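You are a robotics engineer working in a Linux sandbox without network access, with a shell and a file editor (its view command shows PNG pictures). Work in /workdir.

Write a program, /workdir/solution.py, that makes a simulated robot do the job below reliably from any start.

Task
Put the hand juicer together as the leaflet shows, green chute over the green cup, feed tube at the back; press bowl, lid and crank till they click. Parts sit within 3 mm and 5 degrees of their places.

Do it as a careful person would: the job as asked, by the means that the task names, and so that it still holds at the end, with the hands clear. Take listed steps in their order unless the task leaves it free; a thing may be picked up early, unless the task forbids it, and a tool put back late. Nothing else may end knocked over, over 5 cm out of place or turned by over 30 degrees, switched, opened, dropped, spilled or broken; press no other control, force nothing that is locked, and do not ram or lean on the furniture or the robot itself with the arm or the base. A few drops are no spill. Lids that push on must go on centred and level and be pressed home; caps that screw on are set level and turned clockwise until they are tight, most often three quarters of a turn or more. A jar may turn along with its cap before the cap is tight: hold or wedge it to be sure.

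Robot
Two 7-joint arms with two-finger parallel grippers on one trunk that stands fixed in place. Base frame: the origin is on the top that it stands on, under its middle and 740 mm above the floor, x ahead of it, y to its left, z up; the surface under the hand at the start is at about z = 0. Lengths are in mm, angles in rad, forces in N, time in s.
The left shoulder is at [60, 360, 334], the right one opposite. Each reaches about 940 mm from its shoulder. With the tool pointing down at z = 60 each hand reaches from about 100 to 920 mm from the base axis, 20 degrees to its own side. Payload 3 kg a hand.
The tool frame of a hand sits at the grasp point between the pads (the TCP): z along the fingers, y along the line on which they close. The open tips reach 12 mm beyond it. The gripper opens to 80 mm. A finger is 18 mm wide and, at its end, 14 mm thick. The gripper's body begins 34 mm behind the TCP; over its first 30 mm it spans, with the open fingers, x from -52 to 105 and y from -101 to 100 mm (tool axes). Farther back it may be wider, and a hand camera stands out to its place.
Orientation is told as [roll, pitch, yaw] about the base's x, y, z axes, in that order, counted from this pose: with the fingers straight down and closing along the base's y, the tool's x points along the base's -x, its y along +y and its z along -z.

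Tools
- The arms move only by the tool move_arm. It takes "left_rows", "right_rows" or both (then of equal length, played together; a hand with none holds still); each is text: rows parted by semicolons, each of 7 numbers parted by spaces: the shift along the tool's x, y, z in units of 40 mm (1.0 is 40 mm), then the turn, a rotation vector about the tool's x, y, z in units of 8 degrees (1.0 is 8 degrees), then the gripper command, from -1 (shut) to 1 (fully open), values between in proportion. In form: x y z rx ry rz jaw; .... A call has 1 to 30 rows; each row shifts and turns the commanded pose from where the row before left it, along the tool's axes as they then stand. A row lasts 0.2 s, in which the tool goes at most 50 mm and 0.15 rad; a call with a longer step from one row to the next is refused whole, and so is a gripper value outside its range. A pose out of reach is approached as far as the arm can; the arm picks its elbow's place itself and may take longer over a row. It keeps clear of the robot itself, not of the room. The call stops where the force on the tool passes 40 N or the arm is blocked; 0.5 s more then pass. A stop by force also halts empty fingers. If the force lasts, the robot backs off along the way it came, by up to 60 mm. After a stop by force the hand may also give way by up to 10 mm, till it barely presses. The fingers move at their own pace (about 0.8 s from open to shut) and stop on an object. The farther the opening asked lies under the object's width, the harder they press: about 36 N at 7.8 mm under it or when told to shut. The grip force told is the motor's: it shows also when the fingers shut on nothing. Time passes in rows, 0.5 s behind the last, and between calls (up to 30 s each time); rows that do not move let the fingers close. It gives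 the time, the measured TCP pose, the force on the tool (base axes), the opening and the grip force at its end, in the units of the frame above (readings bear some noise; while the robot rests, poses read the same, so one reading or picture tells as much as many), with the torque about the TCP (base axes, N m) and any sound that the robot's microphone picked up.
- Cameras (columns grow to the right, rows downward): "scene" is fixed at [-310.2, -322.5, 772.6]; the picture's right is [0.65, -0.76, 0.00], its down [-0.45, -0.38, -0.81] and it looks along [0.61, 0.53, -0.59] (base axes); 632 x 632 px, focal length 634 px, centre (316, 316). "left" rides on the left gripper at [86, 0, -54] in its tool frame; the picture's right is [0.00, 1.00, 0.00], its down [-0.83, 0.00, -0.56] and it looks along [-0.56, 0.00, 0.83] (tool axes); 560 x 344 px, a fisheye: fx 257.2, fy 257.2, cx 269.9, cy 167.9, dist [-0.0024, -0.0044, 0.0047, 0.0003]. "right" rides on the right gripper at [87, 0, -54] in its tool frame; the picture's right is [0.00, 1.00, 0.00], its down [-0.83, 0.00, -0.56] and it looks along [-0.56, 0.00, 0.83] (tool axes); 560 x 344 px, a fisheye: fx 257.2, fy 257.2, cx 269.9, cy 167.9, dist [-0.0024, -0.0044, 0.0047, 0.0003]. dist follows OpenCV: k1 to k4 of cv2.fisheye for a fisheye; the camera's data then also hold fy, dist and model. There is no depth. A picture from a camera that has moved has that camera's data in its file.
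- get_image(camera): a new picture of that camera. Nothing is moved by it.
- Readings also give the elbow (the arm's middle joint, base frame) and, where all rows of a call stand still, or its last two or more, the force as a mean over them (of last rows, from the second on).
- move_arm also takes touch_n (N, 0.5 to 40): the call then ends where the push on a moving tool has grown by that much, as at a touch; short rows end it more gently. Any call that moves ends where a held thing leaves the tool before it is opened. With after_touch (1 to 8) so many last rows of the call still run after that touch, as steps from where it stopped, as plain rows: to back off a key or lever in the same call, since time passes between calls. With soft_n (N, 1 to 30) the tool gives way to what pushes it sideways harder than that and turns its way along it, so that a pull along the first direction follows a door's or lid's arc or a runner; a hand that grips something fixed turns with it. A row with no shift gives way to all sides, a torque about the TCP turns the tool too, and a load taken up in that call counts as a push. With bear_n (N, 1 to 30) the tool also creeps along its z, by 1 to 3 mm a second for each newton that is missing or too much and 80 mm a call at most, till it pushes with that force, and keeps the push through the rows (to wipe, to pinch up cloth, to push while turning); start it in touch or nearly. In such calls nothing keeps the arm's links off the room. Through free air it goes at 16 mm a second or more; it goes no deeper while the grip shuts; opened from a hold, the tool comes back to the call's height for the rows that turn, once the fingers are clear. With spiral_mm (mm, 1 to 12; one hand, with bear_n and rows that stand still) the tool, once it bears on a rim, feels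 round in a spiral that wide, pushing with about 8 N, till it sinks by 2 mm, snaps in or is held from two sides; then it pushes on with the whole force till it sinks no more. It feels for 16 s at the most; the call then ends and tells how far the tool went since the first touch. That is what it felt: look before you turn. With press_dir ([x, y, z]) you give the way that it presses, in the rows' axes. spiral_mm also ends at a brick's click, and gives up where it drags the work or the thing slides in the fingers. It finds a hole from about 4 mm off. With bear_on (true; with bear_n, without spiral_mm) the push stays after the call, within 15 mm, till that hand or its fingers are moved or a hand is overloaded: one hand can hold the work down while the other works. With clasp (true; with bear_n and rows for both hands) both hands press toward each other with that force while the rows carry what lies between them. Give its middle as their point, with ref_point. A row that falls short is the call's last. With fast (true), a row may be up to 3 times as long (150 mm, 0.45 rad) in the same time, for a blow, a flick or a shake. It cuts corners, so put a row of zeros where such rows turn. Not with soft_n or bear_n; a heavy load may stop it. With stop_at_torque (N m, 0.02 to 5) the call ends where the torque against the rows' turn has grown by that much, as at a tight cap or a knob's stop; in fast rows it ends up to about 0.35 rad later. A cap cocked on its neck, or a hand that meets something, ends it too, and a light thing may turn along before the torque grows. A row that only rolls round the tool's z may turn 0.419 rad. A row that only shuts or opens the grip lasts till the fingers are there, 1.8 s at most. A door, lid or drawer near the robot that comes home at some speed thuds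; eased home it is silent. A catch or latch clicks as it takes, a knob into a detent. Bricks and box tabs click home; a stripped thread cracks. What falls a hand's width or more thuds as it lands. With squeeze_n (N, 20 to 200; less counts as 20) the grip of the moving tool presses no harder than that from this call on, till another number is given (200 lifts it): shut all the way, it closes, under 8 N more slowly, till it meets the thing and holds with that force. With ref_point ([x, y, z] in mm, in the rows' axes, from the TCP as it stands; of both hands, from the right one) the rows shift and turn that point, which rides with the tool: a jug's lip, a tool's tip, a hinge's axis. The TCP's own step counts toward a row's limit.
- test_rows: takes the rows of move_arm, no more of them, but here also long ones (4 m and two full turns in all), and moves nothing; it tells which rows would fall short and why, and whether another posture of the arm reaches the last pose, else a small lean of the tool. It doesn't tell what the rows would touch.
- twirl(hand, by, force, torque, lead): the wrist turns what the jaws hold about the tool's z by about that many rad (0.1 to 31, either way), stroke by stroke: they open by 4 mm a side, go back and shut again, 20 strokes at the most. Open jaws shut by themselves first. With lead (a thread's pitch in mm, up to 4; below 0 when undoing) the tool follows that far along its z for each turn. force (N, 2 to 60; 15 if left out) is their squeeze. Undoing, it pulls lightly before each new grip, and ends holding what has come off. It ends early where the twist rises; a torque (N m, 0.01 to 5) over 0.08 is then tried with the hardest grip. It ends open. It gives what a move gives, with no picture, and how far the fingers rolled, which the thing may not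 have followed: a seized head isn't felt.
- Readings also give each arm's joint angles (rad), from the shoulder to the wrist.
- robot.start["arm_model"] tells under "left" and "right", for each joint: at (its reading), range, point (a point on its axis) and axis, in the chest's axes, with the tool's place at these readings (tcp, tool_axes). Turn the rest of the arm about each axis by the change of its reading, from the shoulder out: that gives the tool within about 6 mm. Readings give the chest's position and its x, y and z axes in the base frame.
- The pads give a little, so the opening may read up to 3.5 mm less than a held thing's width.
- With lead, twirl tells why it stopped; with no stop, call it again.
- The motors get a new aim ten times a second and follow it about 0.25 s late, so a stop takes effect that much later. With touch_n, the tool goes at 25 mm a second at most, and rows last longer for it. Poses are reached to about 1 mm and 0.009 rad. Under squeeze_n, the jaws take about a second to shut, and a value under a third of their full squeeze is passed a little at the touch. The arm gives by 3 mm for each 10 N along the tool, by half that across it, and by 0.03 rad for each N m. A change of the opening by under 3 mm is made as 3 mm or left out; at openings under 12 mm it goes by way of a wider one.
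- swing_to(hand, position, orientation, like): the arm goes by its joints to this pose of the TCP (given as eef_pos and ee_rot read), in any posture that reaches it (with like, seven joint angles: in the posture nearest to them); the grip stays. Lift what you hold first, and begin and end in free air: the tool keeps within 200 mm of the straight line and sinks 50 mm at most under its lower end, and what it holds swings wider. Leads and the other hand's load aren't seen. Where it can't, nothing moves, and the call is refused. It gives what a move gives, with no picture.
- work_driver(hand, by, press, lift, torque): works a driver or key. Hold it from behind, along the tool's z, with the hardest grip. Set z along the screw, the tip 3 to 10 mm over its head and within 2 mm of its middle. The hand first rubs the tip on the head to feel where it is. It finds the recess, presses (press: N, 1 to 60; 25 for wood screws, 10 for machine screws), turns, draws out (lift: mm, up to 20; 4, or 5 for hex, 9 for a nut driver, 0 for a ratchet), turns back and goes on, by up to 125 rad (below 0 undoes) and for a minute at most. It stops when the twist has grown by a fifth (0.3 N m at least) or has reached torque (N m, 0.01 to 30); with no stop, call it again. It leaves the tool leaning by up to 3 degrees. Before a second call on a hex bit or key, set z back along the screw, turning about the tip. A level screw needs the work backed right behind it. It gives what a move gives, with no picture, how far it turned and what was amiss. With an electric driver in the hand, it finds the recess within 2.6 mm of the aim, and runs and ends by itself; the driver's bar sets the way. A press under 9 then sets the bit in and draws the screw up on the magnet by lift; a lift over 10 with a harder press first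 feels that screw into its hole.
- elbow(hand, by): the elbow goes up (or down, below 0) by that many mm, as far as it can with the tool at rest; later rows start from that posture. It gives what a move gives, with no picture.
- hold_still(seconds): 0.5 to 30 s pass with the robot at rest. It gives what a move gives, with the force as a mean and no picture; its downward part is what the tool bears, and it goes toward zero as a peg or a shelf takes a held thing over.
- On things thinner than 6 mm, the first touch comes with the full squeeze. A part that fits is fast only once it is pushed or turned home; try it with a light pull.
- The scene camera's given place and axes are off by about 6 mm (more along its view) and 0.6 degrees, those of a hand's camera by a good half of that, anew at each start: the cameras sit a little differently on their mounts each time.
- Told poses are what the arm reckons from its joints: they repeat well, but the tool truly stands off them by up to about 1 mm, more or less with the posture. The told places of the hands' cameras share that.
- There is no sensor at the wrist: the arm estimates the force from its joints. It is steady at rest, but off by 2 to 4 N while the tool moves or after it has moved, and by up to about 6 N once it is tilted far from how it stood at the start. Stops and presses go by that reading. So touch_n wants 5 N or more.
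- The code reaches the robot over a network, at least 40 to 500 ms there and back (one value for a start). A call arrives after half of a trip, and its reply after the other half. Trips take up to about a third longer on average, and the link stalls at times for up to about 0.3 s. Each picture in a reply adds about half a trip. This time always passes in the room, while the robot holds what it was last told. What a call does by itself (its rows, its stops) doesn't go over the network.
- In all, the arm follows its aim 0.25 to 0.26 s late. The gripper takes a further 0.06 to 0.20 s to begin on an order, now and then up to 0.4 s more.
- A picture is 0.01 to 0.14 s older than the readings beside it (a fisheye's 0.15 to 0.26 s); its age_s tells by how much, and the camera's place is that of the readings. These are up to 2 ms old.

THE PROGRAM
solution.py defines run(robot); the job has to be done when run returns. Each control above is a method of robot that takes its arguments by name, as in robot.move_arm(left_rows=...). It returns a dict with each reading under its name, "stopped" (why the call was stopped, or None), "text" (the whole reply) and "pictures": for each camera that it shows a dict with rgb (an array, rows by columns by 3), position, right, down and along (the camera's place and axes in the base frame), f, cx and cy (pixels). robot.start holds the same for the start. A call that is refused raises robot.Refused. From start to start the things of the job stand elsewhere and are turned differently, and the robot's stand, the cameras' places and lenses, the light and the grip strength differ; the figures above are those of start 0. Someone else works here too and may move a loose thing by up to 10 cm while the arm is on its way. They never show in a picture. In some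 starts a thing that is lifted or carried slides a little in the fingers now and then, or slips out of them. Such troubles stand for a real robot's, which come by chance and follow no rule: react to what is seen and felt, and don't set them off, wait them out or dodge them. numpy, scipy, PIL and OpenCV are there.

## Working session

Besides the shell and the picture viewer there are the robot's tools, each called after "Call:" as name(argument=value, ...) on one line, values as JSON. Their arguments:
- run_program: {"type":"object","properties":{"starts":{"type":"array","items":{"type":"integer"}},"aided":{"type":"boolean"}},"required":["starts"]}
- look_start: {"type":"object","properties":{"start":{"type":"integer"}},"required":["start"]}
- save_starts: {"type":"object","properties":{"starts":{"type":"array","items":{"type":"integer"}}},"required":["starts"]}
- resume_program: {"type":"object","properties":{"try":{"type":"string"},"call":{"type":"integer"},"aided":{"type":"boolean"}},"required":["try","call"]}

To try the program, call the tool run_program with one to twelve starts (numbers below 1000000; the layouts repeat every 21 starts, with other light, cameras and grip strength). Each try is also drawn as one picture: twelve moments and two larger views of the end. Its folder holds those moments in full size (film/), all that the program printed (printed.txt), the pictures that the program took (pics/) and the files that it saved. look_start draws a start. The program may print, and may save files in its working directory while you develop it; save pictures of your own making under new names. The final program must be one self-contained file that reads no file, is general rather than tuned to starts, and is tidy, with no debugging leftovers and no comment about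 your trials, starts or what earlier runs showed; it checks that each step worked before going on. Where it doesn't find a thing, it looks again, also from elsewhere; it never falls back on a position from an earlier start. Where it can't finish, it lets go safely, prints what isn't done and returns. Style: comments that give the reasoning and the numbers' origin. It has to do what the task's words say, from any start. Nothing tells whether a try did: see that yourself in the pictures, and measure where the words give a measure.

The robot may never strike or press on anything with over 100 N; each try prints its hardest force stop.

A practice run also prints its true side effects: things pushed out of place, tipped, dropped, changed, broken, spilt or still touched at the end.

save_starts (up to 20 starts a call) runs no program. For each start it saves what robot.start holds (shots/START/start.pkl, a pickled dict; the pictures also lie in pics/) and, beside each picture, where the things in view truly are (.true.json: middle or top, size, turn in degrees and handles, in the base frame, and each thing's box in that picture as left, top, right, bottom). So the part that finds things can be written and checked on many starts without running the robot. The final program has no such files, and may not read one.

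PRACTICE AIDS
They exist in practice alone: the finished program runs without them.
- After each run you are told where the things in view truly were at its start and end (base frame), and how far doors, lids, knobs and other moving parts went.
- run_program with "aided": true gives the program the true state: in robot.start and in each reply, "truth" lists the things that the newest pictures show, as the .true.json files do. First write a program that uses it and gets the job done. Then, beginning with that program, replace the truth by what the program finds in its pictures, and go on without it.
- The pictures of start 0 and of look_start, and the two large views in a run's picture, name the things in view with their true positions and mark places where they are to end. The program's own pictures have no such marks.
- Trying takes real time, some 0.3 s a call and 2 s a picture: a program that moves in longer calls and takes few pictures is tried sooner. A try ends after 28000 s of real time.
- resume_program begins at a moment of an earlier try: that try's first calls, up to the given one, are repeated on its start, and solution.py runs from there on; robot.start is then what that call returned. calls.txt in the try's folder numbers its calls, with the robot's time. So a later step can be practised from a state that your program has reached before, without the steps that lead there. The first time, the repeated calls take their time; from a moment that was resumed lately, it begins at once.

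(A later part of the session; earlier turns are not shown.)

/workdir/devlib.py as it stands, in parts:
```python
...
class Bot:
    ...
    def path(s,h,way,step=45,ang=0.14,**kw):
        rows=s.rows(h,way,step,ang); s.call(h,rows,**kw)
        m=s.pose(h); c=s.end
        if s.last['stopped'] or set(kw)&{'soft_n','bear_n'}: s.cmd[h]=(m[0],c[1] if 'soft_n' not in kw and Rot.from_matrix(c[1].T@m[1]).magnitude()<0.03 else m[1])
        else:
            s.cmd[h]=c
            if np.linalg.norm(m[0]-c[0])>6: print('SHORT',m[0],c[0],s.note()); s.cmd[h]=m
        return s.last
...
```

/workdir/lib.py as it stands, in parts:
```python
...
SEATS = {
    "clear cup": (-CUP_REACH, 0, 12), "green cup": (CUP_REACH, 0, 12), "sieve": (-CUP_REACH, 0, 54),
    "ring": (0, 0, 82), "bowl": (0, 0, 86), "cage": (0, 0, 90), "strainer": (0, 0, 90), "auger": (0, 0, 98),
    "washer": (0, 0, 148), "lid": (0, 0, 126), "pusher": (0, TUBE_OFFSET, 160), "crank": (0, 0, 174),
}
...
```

```bash
cd /workdir && cut -c1-190 runs/045_start225/log.txt; cat > solution.py <<'E'
import sys; sys.path.insert(0,'/workdir')
import devjob,lib
lib.SEATS=dict(list(lib.SEATS.items())[:7])
def run(robot): devjob.run(robot,'/workdir/runs/044_start225/state_strainer341.pkl')
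E
```

```text
== strainer call 341 t0 real 400
  no plan
  !! there is no way to take the strainer
      #342 test: right hand would fall short: row 3 (row 3: the arm would meet the other arm; short by 3.0 mm and 0.0 rad; no clear posture reaches the last pose from here; it does with the 
      #343 test: right hand would fall short: row 3 (row 3: the arm would meet the other arm; short by 6.0 mm and 0.017 rad; no clear posture reaches the last pose from here; it does with th
      REFUSED #353 swing_to 209 258 284 it found no way there; nothing moved
  refind strainer [0, 1] True 168 275 25 tilt 1.5 err -0.3 -0.1 0.3 m0.57/0.77 15s
== strainer call 361 t450 real 442
  no plan
      #374 t497 r {'touch_n': 6.0} pos 196.4 315.8 63.9 F -0.5 0.2 1.6 w 0.0   []
  !! there is no way to take the strainer
  refind strainer [2, 3] True 243 203 25 tilt 1.5 err -0.2 -0.5 0.5 m0.49/0.70 16s
== strainer call 388 t516 real 524
  plan strainer right grip 0 cost 4.0 lean 0.53 1.05 to 346 73 91
      REFUSED #396 swing_to 295 245 136 it found no way there; nothing moved
    sight confirm strainer [4, 5] merit 0.48 score 0.66 at 240.8 203.5 25.4 step -0.1 -0.0 -0.0 err -2.0 0.2 0.3
      #401 t546 r {'touch_n': 6.0} pos 294.2 245.1 73.4 F 0.1 -1.5 2.7 w 74.1   []
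    sight confirm strainer [4, 5, 6] merit 0.44 score 0.63 at 241.1 203.6 26.0 step 0.2 0.1 0.5 err -1.8 0.3 0.9
      #404 t551 r {'touch_n': 6.0} pos 294.6 245.8 33.9 F 0.4 -0.5 2.4 w 74.1   []
      #405 t552 r {'squeeze_n': 20} pos 294.8 245.8 33.4 F -0.8 -0.3 1.3 w 57.5   []
    fit in_hand [7] score 0.25 shown 0.91 step -0.7 0.0 1.3 / -0.0 0.2 0.0
    fit in_hand [7] score 0.30 shown 0.93 step -5.3 -0.2 -1.8 / -0.0 -10.6 -0.0
    fit in_hand [7] score 0.23 shown 0.93 step -7.8 0.2 3.3 / 0.0 -17.9 0.0
    fit in_hand [7] score 0.30 shown 0.93 step -5.2 -0.1 -1.5 / 0.0 3.5 -0.0
    fit in_hand [7] score 0.22 shown 0.93 step -4.5 -0.1 -2.3 / -0.0 -16.9 0.0
    fit in_hand [7] score 0.23 shown 0.94 step -5.1 0.1 -6.3 / -0.0 22.5 -0.0
    held err 8.8 26.4 -14.7 stand err -1.4 -0.9 0.9 y0.5
    fit fit_near [7] score 0.44 shown 0.08 step 1.0 0.7 -0.1 / 0.0 0.0 0.2
    fit fit_near [7] score 0.45 shown 0.08 step 2.1 5.1 0.1 / -0.0 -0.0 3.1
    fit fit_near [7] score 0.20 shown 0.08 step 4.0 -11.1 0.0 / 0.0 -0.0 2.0
    fit fit_near [7] score 0.12 shown 0.14 step 6.7 10.8 -0.1 / -0.0 0.0 2.2
    fit fit_near [7] score 0.13 shown 0.21 step -4.0 1.3 0.2 / 0.0 -0.0 -0.4
    fit fit_near [7] score 0.15 shown 0.09 step -6.0 -12.0 0.0 / 0.0 0.0 3.9
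    fit fit_near [7] score 0.22 shown 0.24 step 13.0 7.2 0.1 / -0.0 0.0 2.0
    fit fit_near [7] score 0.11 shown 0.19 step 8.3 5.0 -0.0 / -0.0 0.0 4.5
      REFUSED #413 swing_to 222 113 326 it found no way there; nothing moved
    fit in_hand [8] score 0.17 shown 0.91 step -0.2 0.1 0.0 / 0.0 0.0 0.0
    fit in_hand [8] score 0.21 shown 0.91 step 0.7 0.1 0.3 / 0.0 14.2 -0.0
    fit in_hand [8] score 0.21 shown 0.91 step 1.0 0.1 0.4 / 0.0 6.7 -0.0
    fit in_hand [8] score 0.28 shown 0.62 step 0.9 -0.6 13.2 / -0.0 -18.2 -0.1
    fit in_hand [8] score 0.21 shown 0.92 step 1.1 0.2 0.8 / 0.0 -6.9 -0.0
    fit in_hand [8] score 0.30 shown 0.73 step -5.7 -0.0 -0.5 / -0.0 -8.5 -0.1
    held err 8.0 25.3 -12.9 stand err -1.4 -0.9 0.9 y0.5
    fit fit_near [8] score 0.62 shown 0.26 step -0.8 0.9 -0.2 / -0.0 0.0 -0.1
    fit in_hand [9] score 0.33 shown 0.88 step 1.1 -0.1 0.3 / -0.0 -0.3 -0.0
    fit in_hand [9] score 0.34 shown 0.92 step -2.1 -0.1 -0.1 / -0.0 -4.9 -0.0
    fit in_hand [9] score 0.32 shown 0.88 step 0.9 -0.1 1.9 / -0.0 -12.0 0.0
    fit in_hand [9] score 0.34 shown 0.91 step -2.3 -0.7 2.3 / -0.0 5.9 -0.0
    fit in_hand [9] score 0.32 shown 0.88 step 1.6 -0.3 5.2 / -0.0 -13.5 0.0
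    fit in_hand [9] score 0.33 shown 0.73 step 0.3 -0.3 0.3 / 0.0 3.1 0.0
    held err 8.9 27.5 -14.3 stand err -1.4 -0.9 0.9 y0.5
    fit fit_near [9] score 0.35 shown 0.18 step 0.1 0.3 -0.5 / -0.1 0.2 -0.6
    fit fit_near [9] score 0.36 shown 0.18 step 0.3 0.4 -0.6 / -0.1 0.2 -0.6
    fit fit_near [9] score 0.16 shown 0.80 step -2.5 11.9 -0.3 / -0.0 0.2 -2.2
    fit fit_near [9] score 0.24 shown 0.11 step 8.8 -5.2 0.1 / -0.0 0.0 1.1
    fit fit_near [9] score 0.21 shown 0.09 step 7.8 1.1 -0.1 / 0.0 0.0 2.8
    fit fit_near [9] score 0.23 shown 0.69 step -4.5 8.4 0.2 / -0.1 -0.1 -3.4
    fit fit_near [9] score 0.08 shown 0.16 step -9.1 -1.0 0.0 / 0.0 -0.0 1.2
    fit fit_near [9] score 0.13 shown 0.82 step -1.3 1.2 -0.1 / 0.0 0.0 -1.0
    fit in_hand [10] score 0.16 shown 0.87 step 0.5 0.0 0.9 / 0.0 0.0 0.0
    fit in_hand [10] score 0.20 shown 0.92 step -3.2 0.1 -0.6 / 0.0 -2.6 0.0
    fit in_hand [10] score 0.21 shown 0.91 step 0.8 0.1 0.4 / 0.0 2.4 -0.0
    fit in_hand [10] score 0.23 shown 0.67 step -1.5 -0.0 5.2 / -0.0 -18.3 -0.0
    fit in_hand [10] score 0.21 shown 0.91 step 0.9 0.2 0.6 / 0.0 -10.8 -0.0
    fit in_hand [10] score 0.30 shown 0.66 step -5.2 -0.6 3.3 / -0.0 -12.2 -0.1
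    held err 8.5 27.1 -12.4 stand err -1.4 -0.9 0.9 y0.5
    fit fit_near [10] score 0.47 shown 0.30 step -1.9 0.2 -0.3 / -0.1 0.0 0.9
    fit fit_near [10] score 0.47 shown 0.30 step -1.9 -0.0 -0.4 / -0.1 0.0 1.3
    fit fit_near [10] score 0.12 shown 0.55 step 9.2 10.3 0.0 / -0.0 0.0 2.5
    fit fit_near [10] score 0.18 shown 0.07 step 3.8 -7.0 0.1 / -0.0 -0.0 -0.3
    fit fit_near [10] score 0.12 shown 0.76 step -5.2 -0.6 0.3 / 0.1 -0.1 4.8
    fit fit_near [10] score 0.12 shown 0.90 step -2.6 5.6 0.1 / -0.0 -0.0 1.7
    fit fit_near [10] score 0.14 shown 0.77 step -1.9 1.7 -0.5 / 0.0 0.1 -0.3
    fit fit_near [10] score 0.21 shown 0.06 step -1.8 -4.1 0.0 / -0.0 -0.0 -0.0
      #427 t586 r {'touch_n': 6.0} pos 348.7 75.1 180.7 F 0.7 -1.1 1.3 w 56.4 stopped in row 7 (right hand): TOUCH  []
    fit in_hand [11] score 0.30 shown 0.86 step 0.8 0.1 0.4 / 0.0 -0.1 0.0
    fit in_hand [11] score 0.31 shown 0.89 step -2.0 -0.1 10.5 / 0.0 4.7 -0.0
    fit in_hand [11] score 0.31 shown 0.91 step -2.2 -0.1 11.2 / 0.0 -10.2 -0.0
    fit in_hand [11] score 0.28 shown 0.91 step -3.8 0.1 8.5 / -0.0 7.4 0.0
    fit in_hand [11] score 0.30 shown 0.86 step 0.3 0.0 6.7 / 0.0 -16.7 -0.0
    fit in_hand [11] score 0.28 shown 0.87 step -2.6 -0.1 9.6 / -0.0 14.5 -0.0
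    held err 9.5 32.2 -23.7 stand err -1.4 -0.9 0.9 y0.5
    fit fit_near [11] score 0.34 shown 0.16 step 0.1 1.6 0.1 / -0.2 0.0 0.3
    fit fit_near [11] score 0.34 shown 0.16 step 0.0 1.7 -0.1 / -0.2 0.1 0.4
    fit fit_near [11] score 0.30 shown 0.17 step 1.4 2.5 0.4 / 0.0 -0.1 3.8
    fit fit_near [11] score 0.18 shown 0.10 step -2.2 -12.7 -0.5 / 0.1 -0.1 -3.5
    fit fit_near [11] score 0.17 shown 0.10 step -7.2 -5.1 0.1 / -0.0 0.0 4.9
    fit fit_near [11] score 0.21 shown 0.66 step -5.2 -4.8 -0.2 / 0.1 -0.0 0.2
    fit fit_near [11] score 0.14 shown 0.13 step 15.3 8.5 0.0 / -0.1 -0.0 0.6
    fit fit_near [11] score 0.15 shown 0.85 step -0.9 11.9 0.6 / -0.0 0.0 -0.3
    fit in_hand [12] score 0.13 shown 0.87 step -0.9 -0.2 0.0 / -0.0 0.0 -0.0
    fit in_hand [12] score 0.17 shown 0.91 step -6.1 0.1 5.0 / 0.0 2.7 0.0
    fit in_hand [12] score 0.20 shown 0.92 step -9.0 0.0 0.9 / 0.0 1.5 0.0
    fit in_hand [12] score 0.19 shown 0.92 step -5.3 0.1 8.5 / -0.0 11.4 0.0
    fit in_hand [12] score 0.22 shown 0.94 step -3.8 -0.1 8.1 / 0.0 5.7 -0.0
    fit in_hand [12] score 0.17 shown 0.79 step -7.6 0.5 4.5 / 0.0 0.4 0.0
    held err 9.2 30.9 -23.9 stand err -1.4 -0.9 0.9 y0.5
    fit fit_near [12] score 0.48 shown 0.30 step -1.7 -0.6 -0.3 / -0.1 -0.0 -0.2
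    fit fit_near [12] score 0.49 shown 0.29 step -1.8 -0.3 -0.1 / -0.0 -0.0 2.6
    fit fit_near [12] score 0.21 shown 0.08 step 1.1 -5.0 -0.1 / -0.0 0.0 -1.3
    fit fit_near [12] score 0.17 shown 0.48 step 0.4 15.8 0.2 / -0.0 -0.0 2.3
    fit fit_near [12] score 0.18 shown 0.24 step -10.6 -5.4 -0.2 / 0.0 -0.0 0.8
    fit fit_near [12] score 0.18 shown 0.07 step -4.7 -9.3 0.0 / 0.0 0.0 -0.5
    fit fit_near [12] score 0.12 shown 0.92 step 5.4 -4.7 0.0 / 0.0 0.0 2.6
    fit fit_near [12] score 0.25 shown 0.08 step 14.1 -8.2 0.0 / 0.1 -0.0 2.1
      #437 t602 r {'touch_n': 6.0} pos 347.3 75.4 177.7 F -0.4 0.1 2.7 w 56.4 stopped in row 8 (right hand): TOUCH  []
    fit in_hand [13] score 0.27 shown 0.88 step -0.7 -0.2 0.1 / -0.0 0.2 -0.0
    fit in_hand [13] score 0.32 shown 0.89 step -1.9 0.0 9.2 / 0.0 4.4 -0.0
    fit in_hand [13] score 0.31 shown 0.87 step -0.2 -0.1 7.7 / 0.0 -3.3 -0.0
    fit in_hand [13] score 0.30 shown 0.91 step -2.3 -0.3 1.9 / -0.0 4.4 -0.0
    fit in_hand [13] score 0.31 shown 0.87 step 0.0 -0.1 7.7 / 0.0 -16.5 -0.0
    fit in_hand [13] score 0.35 shown 0.65 step 2.8 0.0 -7.0 / -0.0 -1.8 -0.0
    held err 9.2 30.5 -26.4 stand err -1.4 -0.9 0.9 y0.5
    fit fit_near [13] score 0.42 shown 0.15 step -1.0 1.1 0.7 / 0.0 -0.1 0.2
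    fit fit_near [13] score 0.42 shown 0.15 step -1.0 1.1 0.7 / 0.0 -0.1 0.3
    fit fit_near [13] score 0.42 shown 0.15 step 2.1 0.7 0.7 / 0.0 -0.1 -5.4
    fit fit_near [13] score 0.28 shown 0.11 step 5.9 -1.3 0.1 / -0.0 0.0 0.8
    fit fit_near [13] score 0.18 shown 0.12 step 11.3 4.2 -0.1 / -0.0 0.0 2.2
    fit fit_near [13] score 0.25 shown 0.14 step -11.3 -11.6 -0.3 / 0.1 -0.0 -2.5
    fit fit_near [13] score 0.23 shown 0.48 step -5.8 -2.5 -0.4 / 0.0 -0.0 -1.5
    fit fit_near [13] score 0.23 shown 0.34 step -9.2 -8.4 0.5 / 0.0 0.0 -4.2
      #442 t609 r {'touch_n': 6.0} pos 349.1 77.3 174.2 F 0.2 1.0 6.4 w 56.4   []
      #443 t610 r {'touch_n': 6.0} pos 349.9 77.0 167.2 F -1.3 2.1 1.4 w 56.1 stopped in row 1 (right hand): TOUCH  []
    fit in_hand [14] score 0.30 shown 0.89 step -0.2 0.1 -0.4 / -0.0 -0.0 0.0
    fit in_hand [14] score 0.30 shown 0.89 step -0.1 0.0 -0.7 / -0.0 0.2 0.0
    fit in_hand [14] score 0.32 shown 0.90 step 1.4 0.2 -2.5 / 0.0 3.1 0.0
    fit in_hand [14] score 0.32 shown 0.84 step 0.5 -0.8 1.7 / -0.0 1.3 -0.0
    fit in_hand [14] score 0.31 shown 0.89 step 0.7 0.0 -0.3 / 0.0 -13.4 -0.0
    fit in_hand [14] score 0.31 shown 0.74 step 0.5 0.2 -4.2 / -0.0 2.2 -0.0
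    held err 7.4 27.8 -39.1 stand err -1.4 -0.9 0.9 y0.5
    fit fit_near [14] score 0.28 shown 0.18 step 0.9 -0.7 0.2 / -0.0 0.0 -1.4
    fit fit_near [14] score 0.20 shown 0.22 step 5.7 8.5 0.5 / 0.0 -0.0 1.1
    fit fit_near [14] score 0.19 shown 0.12 step 9.2 -6.9 -0.4 / 0.1 0.0 3.0
    fit fit_near [14] score 0.19 shown 0.68 step -1.6 2.5 -0.3 / 0.0 -0.0 -1.1
    fit fit_near [14] score 0.17 shown 0.13 step 7.9 3.5 -0.2 / 0.0 0.0 2.5
    fit fit_near [14] score 0.16 shown 0.65 step 9.8 -7.9 -0.2 / 0.1 0.1 0.5
    fit fit_near [14] score 0.19 shown 0.13 step -0.8 -2.5 -0.1 / 0.0 0.0 -0.2
    fit fit_near [14] score 0.18 shown 0.63 step -1.8 -0.4 0.0 / 0.1 -0.0 -2.1
    fit in_hand [15] score 0.13 shown 0.88 step 0.1 -0.1 0.0 / 0.0 0.0 -0.0
    fit in_hand [15] score 0.16 shown 0.85 step 1.9 0.1 4.3 / 0.0 0.6 0.0
    fit in_hand [15] score 0.19 shown 0.91 step -7.4 0.0 1.1 / -0.0 7.0 0.0
    fit in_hand [15] score 0.15 shown 0.85 step -1.2 0.1 -1.8 / 0.0 -2.8 0.0
    fit in_hand [15] score 0.18 shown 0.94 step -2.1 0.0 -0.4 / -0.0 9.5 0.0
    fit in_hand [15] score 0.21 shown 0.80 step -6.4 0.3 0.0 / 0.0 -1.2 0.1
    held err 7.7 28.1 -38.7 stand err -1.4 -0.9 0.9 y0.5
    fit fit_near [15] score 0.47 shown 0.31 step -0.9 -1.0 -0.6 / -0.1 0.2 0.5
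    fit fit_near [15] score 0.47 shown 0.31 step -0.6 -0.4 -0.0 / 0.0 0.1 2.7
    fit fit_near [15] score 0.17 shown 0.50 step 2.9 16.0 0.1 / 0.0 -0.0 2.2
    fit fit_near [15] score 0.16 shown 0.28 step -3.3 -5.3 0.1 / 0.0 -0.0 -1.3
    fit fit_near [15] score 0.13 shown 0.52 step -2.6 12.3 0.1 / -0.0 -0.0 -3.3
    fit fit_near [15] score 0.15 shown 0.40 step 5.5 9.8 0.0 / -0.0 0.1 2.6
    fit fit_near [15] score 0.17 shown 0.02 step 6.4 6.1 0.0 / -0.0 0.0 2.1
    fit fit_near [15] score 0.20 shown 0.17 step 9.7 2.3 -0.1 / -0.0 -0.0 -3.2
      #453 t627 r {'touch_n': 6.0} pos 347.9 78.2 171.7 F 0.2 0.7 2.2 w 56.1   []
      #454 t629 r {'touch_n': 6.0} pos 347.9 79.4 164.1 F 1.2 1.4 0.3 w 56.1 stopped in row 1 (right hand): TOUCH  []
    fit in_hand [16] score 0.29 shown 0.91 step -1.2 -0.3 -1.0 / -0.0 -0.2 -0.0
    fit in_hand [16] score 0.32 shown 0.92 step -0.1 0.1 -3.8 / 0.0 13.2 -0.0
    fit in_hand [16] score 0.36 shown 0.93 step 1.8 0.2 -9.1 / -0.0 4.6 0.0
    fit in_hand [16] score 0.40 shown 0.94 step 1.0 0.4 -11.6 / 0.0 3.5 0.0
    fit in_hand [16] score 0.33 shown 0.91 step 0.1 0.2 -2.1 / 0.0 -12.6 -0.0
    fit in_hand [16] score 0.37 shown 0.93 step -1.1 0.2 -2.3 / -0.0 14.2 -0.0
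    held err 7.6 25.3 -43.4 stand err -2.3 0.1 -0.6 y1.0
    fit fit_near [16] score 0.33 shown 0.20 step 0.6 1.5 0.4 / -0.2 0.1 -0.8
    fit fit_near [16] score 0.33 shown 0.20 step 0.7 1.6 0.4 / -0.2 0.1 -0.9
    fit fit_near [16] score 0.16 shown 0.63 step 3.3 -5.0 -0.1 / 0.1 0.0 2.4
    fit fit_near [16] score 0.12 shown 0.66 step -13.4 1.8 0.2 / -0.1 -0.0 -0.3
    fit fit_near [16] score 0.15 shown 0.64 step -0.4 -2.7 0.5 / -0.2 -0.1 3.6
    fit fit_near [16] score 0.17 shown 0.56 step -0.1 -9.0 0.7 / 0.0 0.0 4.1
    fit fit_near [16] score 0.14 shown 0.71 step 1.9 -3.4 0.5 / -0.1 0.1 -1.0
    fit fit_near [16] score 0.20 shown 0.13 step -9.0 -10.5 -0.0 / 0.0 -0.0 -1.9
    fit in_hand [17] score 0.12 shown 0.91 step -0.9 0.2 0.2 / 0.0 0.2 -0.0
    fit in_hand [17] score 0.18 shown 0.93 step -6.7 -0.2 -3.9 / -0.0 -4.1 -0.0
    fit in_hand [17] score 0.17 shown 0.90 step -1.5 -0.5 4.3 / -0.0 10.3 0.0
    fit in_hand [17] score 0.20 shown 0.77 step -6.1 0.4 5.9 / -0.0 -17.5 -0.0
    fit in_hand [17] score 0.23 shown 0.95 step -3.1 -0.0 7.3 / 0.0 19.8 -0.0
    fit in_hand [17] score 0.20 shown 0.65 step -0.5 0.4 1.4 / 0.0 -10.6 0.0
    held err 7.5 23.8 -43.6 stand err -2.3 0.1 -0.6 y1.0
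    fit fit_near [17] score 0.47 shown 0.32 step -0.2 -0.1 -0.8 / -0.1 0.2 0.4
    fit fit_near [17] score 0.47 shown 0.32 step -0.2 -0.2 -0.8 / -0.1 0.2 0.4
    fit fit_near [17] score 0.17 shown 0.51 step -3.8 12.5 -0.3 / 0.0 0.0 2.9
    fit fit_near [17] score 0.15 shown 0.51 step -0.3 14.4 -0.4 / -0.0 0.0 0.7
    fit fit_near [17] score 0.15 shown 0.07 step -8.5 -2.6 -0.1 / 0.0 0.0 3.6
    fit fit_near [17] score 0.23 shown 0.12 step 4.0 2.2 -0.1 / -0.0 -0.0 6.4
    fit fit_near [17] score 0.17 shown 0.09 step -2.7 -2.9 0.0 / -0.0 0.0 -1.5
    fit fit_near [17] score 0.23 shown 0.08 step -1.2 -6.4 0.0 / -0.0 -0.0 -0.5
      #464 t644 r {'touch_n': 6.0} pos 345.4 80.2 173.0 F -0.1 0.8 2.7 w 56.1   []
      #465 t645 r {'touch_n': 6.0} pos 345.8 82.0 156.8 F 1.0 4.6 6.2 w 56.1   []
    fit fit_near [18] score 0.61 shown 0.56 step -0.3 1.8 0.1 / -0.2 0.3 -1.3
    fit sits [18] score 0.53 shown 1.00 step -1.0 -0.6 2.4 / 0.5 0.8 -0.0
    TRUE miss -1.0 -1.0 0.4  stand err -0.7 0.6 0.1 y0.1
== inspect call 469 t649 real 742
    fit fit_near [19, 20] score 0.54 shown 1.00 step 1.4 -0.2 0.9 / -0.0 0.1 0.6
    fit fit_near [19, 20] score 0.54 shown 0.91 step -0.0 -0.0 0.9 / -0.0 0.1 0.1
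    fit sits [19, 20] score 0.57 shown 0.97 step 0.4 1.0 -0.0 / 0.0 0.1 -0.0
    TRUE miss -0.1 -0.0 0.2  stand err -0.9 -0.8 0.9 y0.8
    fit fit_near [21, 22] score 0.50 shown 1.00 step -1.2 0.2 1.1 / -0.0 0.2 -0.4
    fit fit_near [21, 22] score 0.50 shown 0.90 step 0.1 -0.0 1.1 / -0.0 0.2 0.0
    fit fit_near [21, 22] score 0.50 shown 0.90 step 0.1 -0.0 1.1 / -0.0 0.2 0.0
    fit fit_near [21, 22] score 0.50 shown 0.90 step 0.2 0.4 1.1 / -0.0 0.2 -0.3
    fit fit_near [21, 22] score 0.14 shown 0.96 step -0.3 -2.5 -0.0 / -0.1 0.3 2.8
    fit fit_near [21, 22] score 0.14 shown 1.00 step -12.3 -2.6 0.0 / 0.0 -0.0 -2.6
    fit fit_near [21, 22] score 0.15 shown 0.95 step 1.8 12.6 -0.2 / -0.0 0.1 0.5
    fit fit_near [21, 22] score 0.13 shown 0.88 step -2.9 4.5 1.4 / 0.0 -0.1 0.7
    fit fit_near [21, 22] score 0.14 shown 0.87 step -11.8 -3.3 0.4 / -0.0 0.0 -3.8
    fit sits [21, 22] score 0.53 shown 0.99 step 0.2 0.6 0.1 / 0.4 -0.0 -0.0
    TRUE miss 0.0 1.0 0.1  stand err -0.8 0.4 1.1 y0.4
end t689 real 792 swings 40
```

Call:
resume_program(try="044_start225", call=341, aided=true)

```text
start 225: the program ran to its end; ended at 557 s after 96 calls; force stops 0; side effects: none; picture: runs/046_start225/film.png
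truly, at the start (base frame, mm): juicer stand middle [347.0, 74.0, 58.0], turned -92.0 degrees; clear juice cup middle [295.0, -121.0, 26.0], turned -97.0 degrees; green pulp cup middle [377.0, -180.0, 26.0], turned -91.0 degrees; pip sieve middle [564.0, -255.0, 9.0], turned 53.0 degrees; orange sealing ring middle [470.0, 123.0, 20.0], turned -89.0 degrees; green wiper cage middle [292.0, 275.0, 26.0], turned 97.0 degrees; steel strainer middle [146.0, 240.0, 31.0], turned -85.0 degrees; brown auger middle [273.0, -196.0, 48.0], turned 44.0 degrees; white thrust washer middle [472.0, 48.0, 20.0], turned -89.0 degrees; green pusher middle [385.0, -95.0, 16.0], turned -136.0 degrees; juicing bowl middle [429.0, 321.0, 23.0], turned 51.0 degrees; juicer lid middle [132.0, 7.0, 26.0], turned 40.0 degrees; crank middle [473.0, -64.0, 39.0], turned -89.0 degrees; leaflet middle [637.0, 81.0, 133.0], turned -92.0 degrees; large white ring middle [458.0, -278.0, 20.0], turned -90.0 degrees; large white ring middle [458.0, -342.0, 20.0], turned -90.0 degrees
truly, at the end (base frame, mm): juicer stand middle [347.0, 74.0, 58.0], turned -92.0 degrees; clear juice cup middle [349.0, 160.0, 38.0], turned -83.0 degrees; green pulp cup middle [345.0, -12.0, 38.0], turned -47.0 degrees; pip sieve middle [350.0, 160.0, 63.0], turned 112.0 degrees; green wiper cage middle [347.0, 74.0, 116.0], turned 111.0 degrees; steel strainer middle [347.0, 74.0, 121.0], turned 172.0 degrees; brown auger middle [273.0, -196.0, 48.0], turned 44.0 degrees; white thrust washer middle [472.0, 48.0, 20.0], turned -89.0 degrees; green pusher middle [385.0, -95.0, 16.0], turned -136.0 degrees; juicing bowl middle [347.0, 72.0, 109.0], turned -92.0 degrees; juicer lid middle [132.0, 7.0, 26.0], turned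 40.0 degrees; crank middle [473.0, -64.0, 39.0], turned -89.0 degrees; leaflet middle [642.0, -550.0, 133.0], turned -90.0 degrees; large white ring middle [458.0, -342.0, 20.0], turned -90.0 degrees; small white ring middle [393.0, -342.0, 20.0], turned -90.0 degrees
```

```bash
cd /workdir && cut -c1-190 runs/046_start225/log.txt
```

```text
== strainer call 341 t0 real 0
      #347 test: right hand would fall short: row 9 (row 9: the arm would meet the robot's body; short by 8.0 mm and 0.0 rad; another posture of the arm reaches the last pose)
      #350 test: right hand would fall short: row 7, 8, 9, 10, 11 (row 7: the arm would meet the robot's body; short by 51.0 mm and 0.0 rad; no clear posture reaches the last pose from here;
      #351 test: right hand would fall short: row 7, 8, 9, 10, 11 (row 7: the arm would meet the robot's body; short by 51.0 mm and 0.0 rad; no clear posture reaches the last pose from here;
  plan strainer right grip 2relay cost 6.3 lean 0.49 0.30 to 346 73 91
    sight confirm strainer [0, 1] merit 0.48 score 0.68 at 168.2 275.0 25.2 step 0.0 0.0 -0.1 err -0.2 -0.0 0.3
      #364 t458 r {'touch_n': 6.0} pos 196.0 291.2 90.1 F 0.8 0.3 1.6 w 76.8   []
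    sight confirm strainer [0, 1, 2] merit 0.48 score 0.66 at 168.3 275.1 25.3 step 0.0 0.1 0.1 err -0.1 0.0 0.4
      #367 t462 r {'touch_n': 6.0} pos 195.0 291.8 50.3 F 0.2 -0.4 0.9 w 76.8   []
      #368 t464 r {'squeeze_n': 20} pos 195.1 291.6 50.0 F 0.3 -0.2 0.9 w 61.9   []
    fit in_hand [3] score 0.66 shown 0.91 step 0.3 -0.2 -0.5 / -0.0 -0.0 0.1
    fit in_hand [3] score 0.66 shown 0.91 step 0.3 -0.2 -0.6 / -0.0 0.1 0.1
    held err 1.0 -0.7 1.1 stand err -1.4 -0.9 0.9 y0.5
      #382 t484 l {'touch_n': 6.0} pos 420.2 54.6 360.6 F 0.6 1.0 0.3 w 74.1   []
      #383 t486 l {'squeeze_n': 20} pos 420.5 54.8 360.1 F 1.0 1.1 -0.1 w 56.8   []
    fit in_hand [4] score 0.70 shown 0.95 step -0.2 -0.0 -0.9 / -0.1 0.4 0.0
    fit in_hand [4] score 0.70 shown 0.95 step -0.2 -0.0 -0.9 / -0.1 0.4 0.0
    held err 0.9 -0.7 -0.1 stand err -1.4 -0.9 0.9 y0.5
    fit fit_near [4] score 0.63 shown 0.70 step 0.5 2.5 -1.0 / -0.1 -0.1 -0.4
    fit in_hand [5] score 0.62 shown 0.95 step 0.0 0.0 -0.1 / -0.0 -0.1 0.0
    fit in_hand [5] score 0.63 shown 0.95 step 0.0 0.0 -0.1 / -0.0 -0.1 0.0
    held err 0.6 -1.1 -0.4 stand err 1.1 -1.4 -1.0 y0.1
    fit fit_near [5] score 0.61 shown 0.67 step -0.2 -0.2 -0.7 / -0.1 -0.1 0.0
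      #401 t511 l {'touch_n': 6.0} pos 346.0 73.9 174.2 F 1.3 0.3 -0.3 w 56.4   []
      #402 t513 l {'touch_n': 6.0} pos 345.6 73.9 158.8 F 1.0 1.0 0.9 w 56.4 stopped in row 1 (left hand): TOUCH  []
    fit fit_near [6] score 0.62 shown 0.60 step 0.4 0.2 -1.1 / -0.1 -0.1 0.0
    fit sits [6] score 0.71 shown 0.73 step 0.1 0.2 0.4 / 0.5 -0.2 0.0
    TRUE miss 0.0 0.0 0.4  stand err 1.1 -1.5 -1.1 y0.1
== inspect call 406 t516 real 145
    fit fit_near [7, 8] score 0.51 shown 1.00 step -0.1 -1.3 -1.4 / -0.2 0.0 0.1
    fit fit_near [7, 8] score 0.51 shown 0.91 step 0.0 -0.1 -1.2 / -0.2 0.1 0.2
    fit sits [7, 8] score 0.67 shown 0.98 step -0.6 1.1 -0.9 / 0.0 -0.0 -0.0
    TRUE miss -0.1 -0.0 0.2  stand err -0.3 -1.4 -1.2 y0.4
    fit fit_near [9, 10] score 0.62 shown 0.91 step -1.9 -0.4 0.8 / -0.2 0.1 0.0
    fit fit_near [9, 10] score 0.62 shown 0.81 step 0.1 -0.0 0.8 / -0.2 0.1 0.0
    fit sits [9, 10] score 0.66 shown 0.75 step 0.1 0.2 -0.3 / 0.0 0.1 0.0
    TRUE miss 0.0 1.0 0.1  stand err -0.6 0.3 0.8 y0.4
end t557 real 195 swings 29
```

```bash
cd /workdir && wc -l src/* && cat build.py && cat tmp/wrapper.py && ls runs | tail -20
```

```text
   121 src/a_head.py
   218 src/b_shapes.py
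    76 src/c_models.py
   309 src/d_view.py
   176 src/e_find.py
   192 src/f_arm.py
   189 src/g_room.py
   306 src/h_plan.py
   848 src/i_job.py
  2435 total
import glob,sys
def text(): return ''.join(open(f).read() for f in sorted(glob.glob('/workdir/src/*.py'))).rstrip()+'\n'
if __name__=='__main__':
    t=text(); open('/workdir/lib.py','w').write(t)
    if len(sys.argv)>1 and sys.argv[1]=='final': open('/workdir/solution.py','w').write(t)
import sys; sys.path.insert(0,'/workdir')
import devjob
def run(robot): devjob.run(robot)
042_start210
042_start213
042_start214
042_start215
043_start216
043_start217
043_start218
043_start219
043_start220
043_start221
043_start222
043_start223
044_start216
044_start220
044_start223
044_start224
044_start225
044_start226
045_start225
046_start225
```

```bash
cd /workdir && cat src/h_plan*
```

```text
# ---------------------------------------------------------------------------------------------
# Grasps

FINGERTIPS = 12.0
# The fingers clear a part by half of this on each side as they come and go.
PLAY = 16.0
# The hand looks at a part from these heights above its grasp.
HIGH_LOOK, LOW_LOOK = 90.0, 40.0
# When a part is passed from hand to hand, they come and go this far along their fingers.
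STANDOFF = 110.0
# A part that leans by more than this has fallen over.
FALLEN = 0.6
# What passing a part on is worth in awkwardness: as much as a hand that leans by 65 degrees.
RELAY = 2.0


@cache
def finger_points(opening):
    return Shape(*finger_boxes(opening)).cloud(4)


class Grip:
    """A way to hold a part: across width, at a point of its frame that may lie wall mm beside the given one.

    reach is how far the fingertips go past that point. yaws and pitches turn the tool within the part's
    frame, after the turn of roll about its x. gap is how far above its seat the part may be let go, and
    cost what speaks against this grip where another would do."""

    def __init__(self, width, point, reach=9.0, wall=0.0, gap=2.0, cost=0.0, roll=0.0, play=PLAY, squeeze=None,
                 yaws=spread(0, 2 * np.pi, 0.262)[1:], pitches=(0, 0.3, -0.3, 0.55, -0.55, 0.8, -0.8, 1.05, -1.05)):
        self.width, self.reach, self.gap, self.cost, self.roll = width, reach, gap, cost, roll
        self.opening = min(width + play, FULLY_OPEN)
        # The wide parts are thin-walled or of rubber, and get the lightest grip; the others get all of it.
        self.squeeze = squeeze or (20 if width > 40 else 200)
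        families = [(pitch, side) for pitch in pitches for side in {wall, -wall}]
        # Where little room is left under the point, a leaning tool meets it with its pads' lowest corner.
        corner = 6 * (reach < 5 and not roll)
        spots = [(-corner * np.clip(np.sin(2 * pitch) / 0.8, -1, 1), 0, FINGERTIPS - reach) for pitch, _ in families]
        # In the tool's frame: the gripped point, with z along the gripped cylinder and y across the jaws.
        self.pivots = [pose(spot) @ inverse(tool_at((0, 0, 0), 0, pitch)) for (pitch, _), spot in zip(families, spots)]
        self.tools = np.array([[pose(point, (roll, 0, 0)) @ yawed(yaw) @ pose((0, side, 0)) @ inverse(pivot)
                                for yaw in yaws] for (_, side), pivot in zip(families, self.pivots)])

    def holds(self, width):
        """Whether the jaws have the part at this opening. The pads give by up to 3.5 mm."""
        return max(self.width - 5, 1) < width < self.width + 2.5


ACROSS, ALONG = (0, np.pi), (np.pi / 2, -np.pi / 2)
# Held by its very rim, a cup leaves the hand more room above the column.
CUP_GRIPS = [Grip(53.5, (0, 0, 44)), Grip(53.8, (0, 0, 48), reach=3.7, cost=1)]
GRIPS = {
    "stand": [Grip(22, (0, 0, 92.5), reach=5.5)],
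    "clear cup": CUP_GRIPS,
    "green cup": CUP_GRIPS,
    "sieve": [Grip(57, (0, 0, 13.5), reach=3.7)],
    # The fingertips come down on the column, or on the strainer's rim, before these two are home.
    "ring": [Grip(47, (0, 0, 1.9), reach=3.7, gap=4.5)],
    "washer": [Grip(27.5, (0, 0, 2.2), reach=reach, gap=reach + 4.3, squeeze=20, cost=cost)
               for reach, cost in ((6.2, 0), (3.7, 1.5))],
    # These two are too wide for the jaws and are pinched by their walls.
    "bowl": [Grip(3.3, (0, 0, 38), wall=40.5)],
    "cage": [Grip(3.3, (0, 0, 48), reach=3.7, wall=36)],
    "strainer": [Grip(57.5, (0, 0, 58), reach=3.7)],
    "auger": [Grip(12, (0, 0, 70), reach=7)],
    "lid": [Grip(37, (0, TUBE_OFFSET, 46))],
    "pusher": [Grip(36, (0, 0, 24.5), reach=3.7)],
    # By its knob, with the hub out to the side, where the hand's camera sees it best. Stood on its hub, it
    # tips by 17 degrees, and the fingers need more play to come down past the leaning knob.
    "crank": [Grip(22, (KNOB_REACH, 0, 49), reach=6.5, yaws=ALONG, pitches=spread(-0.6, 0.6, 0.15),
                   play=play, cost=cost) for play, cost in ((PLAY, 0), (30, 0.5))],
}


def from_below(width, point, **options):
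    return Grip(width, point, pitches=spread(1.05, 2 * np.pi - 1.05, 0.262), **options)


def by_faces(width, point, **options):
    return Grip(width, point, roll=np.pi / 2, yaws=ACROSS, pitches=spread(0, 2 * np.pi, 0.175)[1:], **options)


# A fallen part is taken from above however it lies, in a way that leaves room for the other hand's grip.
FALLEN_GRIPS = {
    "clear cup": [from_below(50, (0, 0, 12)), by_faces(51.8, (0, 0, 26), reach=-13, cost=1)],
    "green cup": [from_below(50, (0, 0, 12)), by_faces(51.8, (0, 0, 26), reach=-13, cost=1)],
    "sieve": [from_below(42, (0, 0, 4), reach=3.7)],
    "bowl": [from_below(26, (58, 0, 7), yaws=ACROSS), by_faces(46.3, (0, 0, 23.2), reach=-26),
             from_below(10.6, (-58, 0, 7.5), yaws=ACROSS, cost=1)],
    "cage": [from_below(3.3, (0, 0, 4), reach=3.7, wall=36), by_faces(52, (0, 0, 26), reach=-24)],
    "strainer": [from_below(52, (0, 0, 12)), by_faces(61.2, (0, 0, 30.6), reach=-14, cost=1)],
    "auger": [from_below(38.5, (0, 0, 26))],
    "lid": [from_below(3.3, (0, 0, 7), wall=44.1), by_faces(31.9, (0, 0, 16), reach=-30)],
    "pusher": [from_below(28.8, (0, 0, 6))],
    # The crank gets these however it lies. The shallower ones are for when it is partly on the draining board.
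    "crank": [by_faces(5.2, (28, 0, 26.6), reach=6.5), by_faces(5.2, (28, 0, 26.6), reach=0.5, cost=2),
              from_below(14.6, (0, 0, 10), reach=5.5, yaws=ALONG, cost=0.5),
              from_below(14.6, (0, 0, 9), reach=2.5, yaws=ALONG, cost=2),
              by_faces(30.9, (0, 0, 15.5), reach=3, cost=3),
              Grip(22, (KNOB_REACH, 0, 49), reach=5, play=24, cost=1, yaws=spread(0, 2 * np.pi, 0.53)[1:],
                   pitches=spread(-1.9, 1.9, 0.32))],
}
# Presses are planned like grasps: the fingertips come down on the bowl's rim, on the lid to both sides
# of its middle, and, shut, on the crank's hub.
PRESSES = {name: Grip(opening - PLAY, (0, 0, top + 3), reach=0, pitches=(0, 0.3, -0.3))
           for name, opening, top in (("bowl", 72, 46.3), ("lid", 50, 31.9), ("crank", 0, 30.9))}


def above_table(tools, opening):
    """Tool poses raised, by 5 mm at the most, till the fingertips clear the table."""
    lowest = apply(tools, lattice((-9, 9), np.array([-1, 1]) * (opening / 2 + 14), [FINGERTIPS]))[..., 2].min(-1)
    return shifted(tools, np.clip(1.2 - lowest, 0, 5)[..., None] * UP)


def kinship(tools, other):
    """From 1 for tool poses that are like another down to 0 for those some 60 mm to its side or 0.8 rad off."""
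    turns = length(rotvec((inverse(other) @ tools).reshape(-1, 4, 4))).reshape(tools.shape[:-2])
    return np.exp(-length((tools - other)[..., :3, 3] / (40, 40, 200)) ** 2 - (turns / 0.5) ** 2)


def effort(room, maps, arm, tools, opening, meeting=False):
    """How awkward it is for an arm to come down to each of many poses or, at a meeting of the hands, to
    come in from its own side."""
    flat, own_side = tools.reshape(-1, 4, 4), np.sign(arm.kinematics.shoulder[1])
    lean = tilt_of(flat @ FINGERS_DOWN)
    if meeting:
        inward = -own_side * flat[:, 1, 2]
        costs, starts = np.where((inward > -0.05) & (lean < 1.9), 1 - inward, np.inf), drawn_back(flat, STANDOFF)
    else:
        # The right arm waits ahead of its own foot, where the left one can't come close.
        near_other = np.maximum(-60 - flat[:, 1, 3], 0) / 100 * (arm.side == "left")
        # A camera that looks out level can't judge how far off things are.
        low_camera = 8 * np.maximum(np.arccos(np.clip(-flat[:, 2, :3] @ AXIS, -1, 1)) - 1.15, 0)
        costs = np.where(lean < 1.5, lean * (0.6 + lean) + near_other + low_camera, np.inf)
        starts = shifted(flat, HIGH_LOOK * UP)
    usable = np.flatnonzero(np.isfinite(costs))
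    for stage in (starts, flat):
        if not len(usable):
            return costs.reshape(tools.shape[:-2])
        angles, strain = arm.kinematics.solve(stage[usable])
        costs[usable] += strain / 2
        usable, angles = usable[np.isfinite(strain)], angles[np.isfinite(strain)]
    costs[usable] += room.crowding(maps, apply(flat[usable], finger_points(opening)), arm.kinematics.hull(angles))
    # Each further mishap at a pose counts for less, or a few of them would bar all that is near it.
    costs += 3 * np.sqrt(sum(kinship(flat, snag) ** 2 for snag in arm.snags))
    return costs.reshape(tools.shape[:-2])


class Spot:
    """A pose of a part, and how awkward each grasp is there for each arm: to take the part or, with
    leaving, to let it go. things stands in for the room's, if they will lie elsewhere by then."""

    def __init__(self, room, arms, name, frame, leaving=False, grips=None, things=None):
        self.room, self.name, self.frame, self.leaving = room, name, frame, leaving
        self.is_seat = self.is_held = False
        is_fallen = tilt_of(frame) > FALLEN or name == "crank"
        self.fallen_grips = FALLEN_GRIPS.get(name, []) if is_fallen and not grips else []
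        heights, cloud = room.heights(name, things), apply(frame, room.clouds[name])
        self.maps = room.widened(heights if leaving else np.maximum(heights, room.tops(cloud)))
        # How far beside and above its place the part has to start, to be clear of what it goes onto or into.
        self.detour = room.detour(name, frame)
        self.entry = room.depth(self.maps[1], cloud + self.detour)
        self.costs = {(arm, grip): grip.cost / 2 + effort(room, self.maps, arm, self.tools(grip), grip.opening)
                      for arm in arms for grip in grips or GRIPS[name] + self.fallen_grips}

    @property
    def cost(self):
        return min(costs.min() for costs in self.costs.values())

    def tools(self, grip):
        return shifted(above_table(self.frame @ grip.tools, grip.opening), self.leaving * grip.gap * UP)

    def holds(self, count):
        """The least awkward grasps with each arm and grip."""
        return [Hold(self, arm, grip, pick) for (arm, grip), costs in self.costs.items()
                for pick in sorted(map(tuple, np.argwhere(np.isfinite(costs))), key=costs.__getitem__)[:count]]


class Hold:
    """One grasp of a part at a spot. pick is its family and its yaw among the grip's tool poses."""

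    def __init__(self, spot, arm, grip, pick):
        self.spot, self.arm, self.grip, self.pick = spot, arm, grip, pick
        self.name, self.cost = spot.name, spot.costs[arm, grip][pick]
        # The tool's pose in the part's frame, and the gripped point's in the tool's.
        self.local, self.pivot = grip.tools[pick], grip.pivots[pick[0]]

    @property
    def tool(self):
        return self.spot.tools(self.grip)[self.pick]

    def put_off(self, by):
        """Adds to this grasp's cost, and a little to that of its like."""
        costs = self.spot.costs[self.arm, self.grip]
        costs += 0.7 * kinship(self.spot.tools(self.grip), self.tool)
        costs[self.pick] += by

    def taken(self):
        """The spot as it is once the part is in the hand: only this grasp is left."""
        spot = copy.copy(self.spot)
        costs = np.full(self.grip.tools.shape[:2], np.inf)
        costs[self.pick] = 0
        spot.costs, spot.is_held = {(self.arm, self.grip): costs}, True
        return spot

    def swivelled(self, local):
        """The hold that is most like a given pose of the tool in the part's frame."""
        turns = length(rotvec(inverse(local) @ self.grip.tools[:, self.pick[1]]))
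        apart = turns + length((self.grip.tools[:, self.pick[1]] - local)[:, :3, 3]) / 100
        if apart[self.pick[0]] < apart.min() + 0.1:
            return self
        return Hold(self.spot, self.arm, self.grip, (apart.argmin(), self.pick[1]))

    def brushes(self, other):
        """Whether this hand, coming or going along its open fingers, would brush the part or a hand that holds it."""
        ends = np.array([self.local, drawn_back(self.local, STANDOFF)])
        fingers, solids = finger_points(self.grip.opening), finger_boxes(other.grip.width) + BODY_SOLIDS
        for points, margin in ((fingers, 3.5), (BODY, 10)):
            lines = apply(inverse(other.local) @ ends, points)
            if any(solid.blocks(*lines, -margin).any() for solid in solids):
                return True
        return SHAPES[self.name].hides(*apply(ends, np.vstack([fingers, BODY])), -1).any()


def drags(room, arms, name):
    """Ways to drag a part, with the shut fingertips on its top, to where it can be taken. Each is an arm,
    its pose on the part and its shift from there, and the best come first."""
    frame, heights, choices = room.things[name], room.heights(without=name), []
    cloud, maps = apply(frame, room.clouds[name]), room.widened(heights)
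    top = cloud[np.argmax(cloud[:, 2] - 0.1 * length((cloud - cloud.mean(0))[:, :2]))]
    stances = lattice(spread(0, 2 * np.pi, 0.27)[1:], spread(-0.8, 0.8, 0.4), [FINGERTIPS])
    tools = np.array([tool_at(top + height * UP, yaw, pitch) for yaw, pitch, height in stances])
    firsts = {arm: effort(room, maps, arm, tools, 0) for arm in arms}
    for far, way in itertools.product((60, 120), heading(spread(0, 2 * np.pi, 0.53)[1:])):
        is_free = room.depth(heights, cloud + spread(10, far, 10)[:, None, None] * way).max() < 2
        if is_free and room.bare[room.cells(top + far * way)]:
            # Across its axis, a part that lies on its side would roll out from under the fingers.
            onward = 2 * Spot(room, arms, name, shifted(frame, far * way)).cost + 6 * abs(np.cross(way, frame[:3, 2])[2])
            for arm in arms if onward < np.inf else ():
                costs = firsts[arm] + effort(room, maps, arm, shifted(tools, far * way), 0)
                choices.append((costs.min() + onward, arm, tools[costs.argmin()], far * way))
    return [drag for cost, *drag in sorted(choices, key=lambda choice: choice[0]) if cost < np.inf]


@cache
def offers(arm):
    """Unstrained tool poses over the middle of the bench, in which an arm may hold a part out to the other."""
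    random = np.random.default_rng(0)
    tools = poses(random.uniform((280, -80, 260), (450, 120, 420), (12000, 3)), Rotation.random(12000, 0).as_rotvec())
    tools = tools[(tools[:, 1, 2] * np.sign(arm.kinematics.shoulder[1]) < -0.3) & (tools[:, 2, 2] < 0.3)]
    return tools[arm.kinematics.solve(tools)[1] < 2.5]


class Carry:
    """The best way to get a part from one spot to another: its first and last holds. A round part may be
    turned on its way. A fallen part may be passed on in mid air: then offer is the first hand's pose
    there, and passed the hold that the other takes."""

    def __init__(self, start, goal, busy_arm=None):
        self.cost, self.passed = np.inf, None
        for arm, grip in (key for key in start.costs if key in goal.costs):
            # A change of arms takes time, so it has to be worth something.
            totals = start.costs[arm, grip][:, :, None] + goal.costs[arm, grip][:, None] + 0.4 * (arm is not busy_arm)
            if start.name in CORES or grip.roll:
                totals = np.where(np.eye(totals.shape[1], dtype=bool), totals, np.inf)
            if totals.min() < self.cost:
                family, first, last = np.unravel_index(totals.argmin(), totals.shape)
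                self.first, self.last = Hold(start, arm, grip, (family, first)), Hold(goal, arm, grip, (family, last))
                self.cost = totals.min()
        if start.fallen_grips and not start.is_held and tilt_of(goal.frame) < FALLEN:
            for first, passed, last in itertools.islice(self.relays(start, goal), 60):
                if self.meet(first, passed):
                    self.first, self.passed, self.last, self.cost = first, passed, last, first.cost + last.cost + RELAY
                    break

    def relays(self, start, goal):
        """The holds with which two hands can have the part at once, the best first, so long as they beat one hand."""
        pairs = [(first, last) for first in start.holds(6) for last in goal.holds(50)
                 if first.grip in start.fallen_grips and last.grip not in goal.fallen_grips
                 and first.arm is not last.arm and first.cost + last.cost + RELAY < self.cost]
        tried = set()
        for first, last in sorted(pairs, key=lambda pair: pair[0].cost + pair[1].cost):
            family, yaw = last.pick
            for yaw in [yaw] if goal.name in CORES else range(0, last.grip.tools.shape[1], 2):
                if (key := (first, last.grip, family, yaw)) not in tried and len(tried) < 1500:
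                    tried.add(key)
                    passed = Hold(goal, last.arm, last.grip, (family, yaw))
                    if not (passed.brushes(first) or first.brushes(passed)):
                        yield first, passed, last

    def meet(self, first, passed):
        """Looks for an offer that suits both arms. Returns whether there is one."""
        arms, spot, frames = (first.arm, passed.arm), first.spot, offers(first.arm) @ inverse(first.local)
        tools = np.array([frames @ first.local, frames @ passed.local])
        # The part's weight would swivel it between the second hand's pads, unless it hangs straight down.
        costs = 0.5 * tilt_of(frames) + 2 * np.abs((np.cross(frames[:, :3, 2], UP) * tools[1, :, :3, 1]).sum(1))
        for arm, own in zip(arms[::-1], tools[::-1]):
            costs[costs < 5] += effort(spot.room, spot.maps, arm, own[costs < 5], FULLY_OPEN, meeting=True)
        for index in np.argsort(costs)[:min((costs < 5).sum(), 8)]:
            hulls = [arm.kinematics.hull(arm.kinematics.solve(own[[index]])[0])[0] for arm, own in zip(arms, tools)]
            if all(KDTree(one).query(other[len(BODY):])[0].min() > 45 for one, other in (hulls, hulls[::-1])):
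                self.offer = tools[0, index]
                return True
        return False
```

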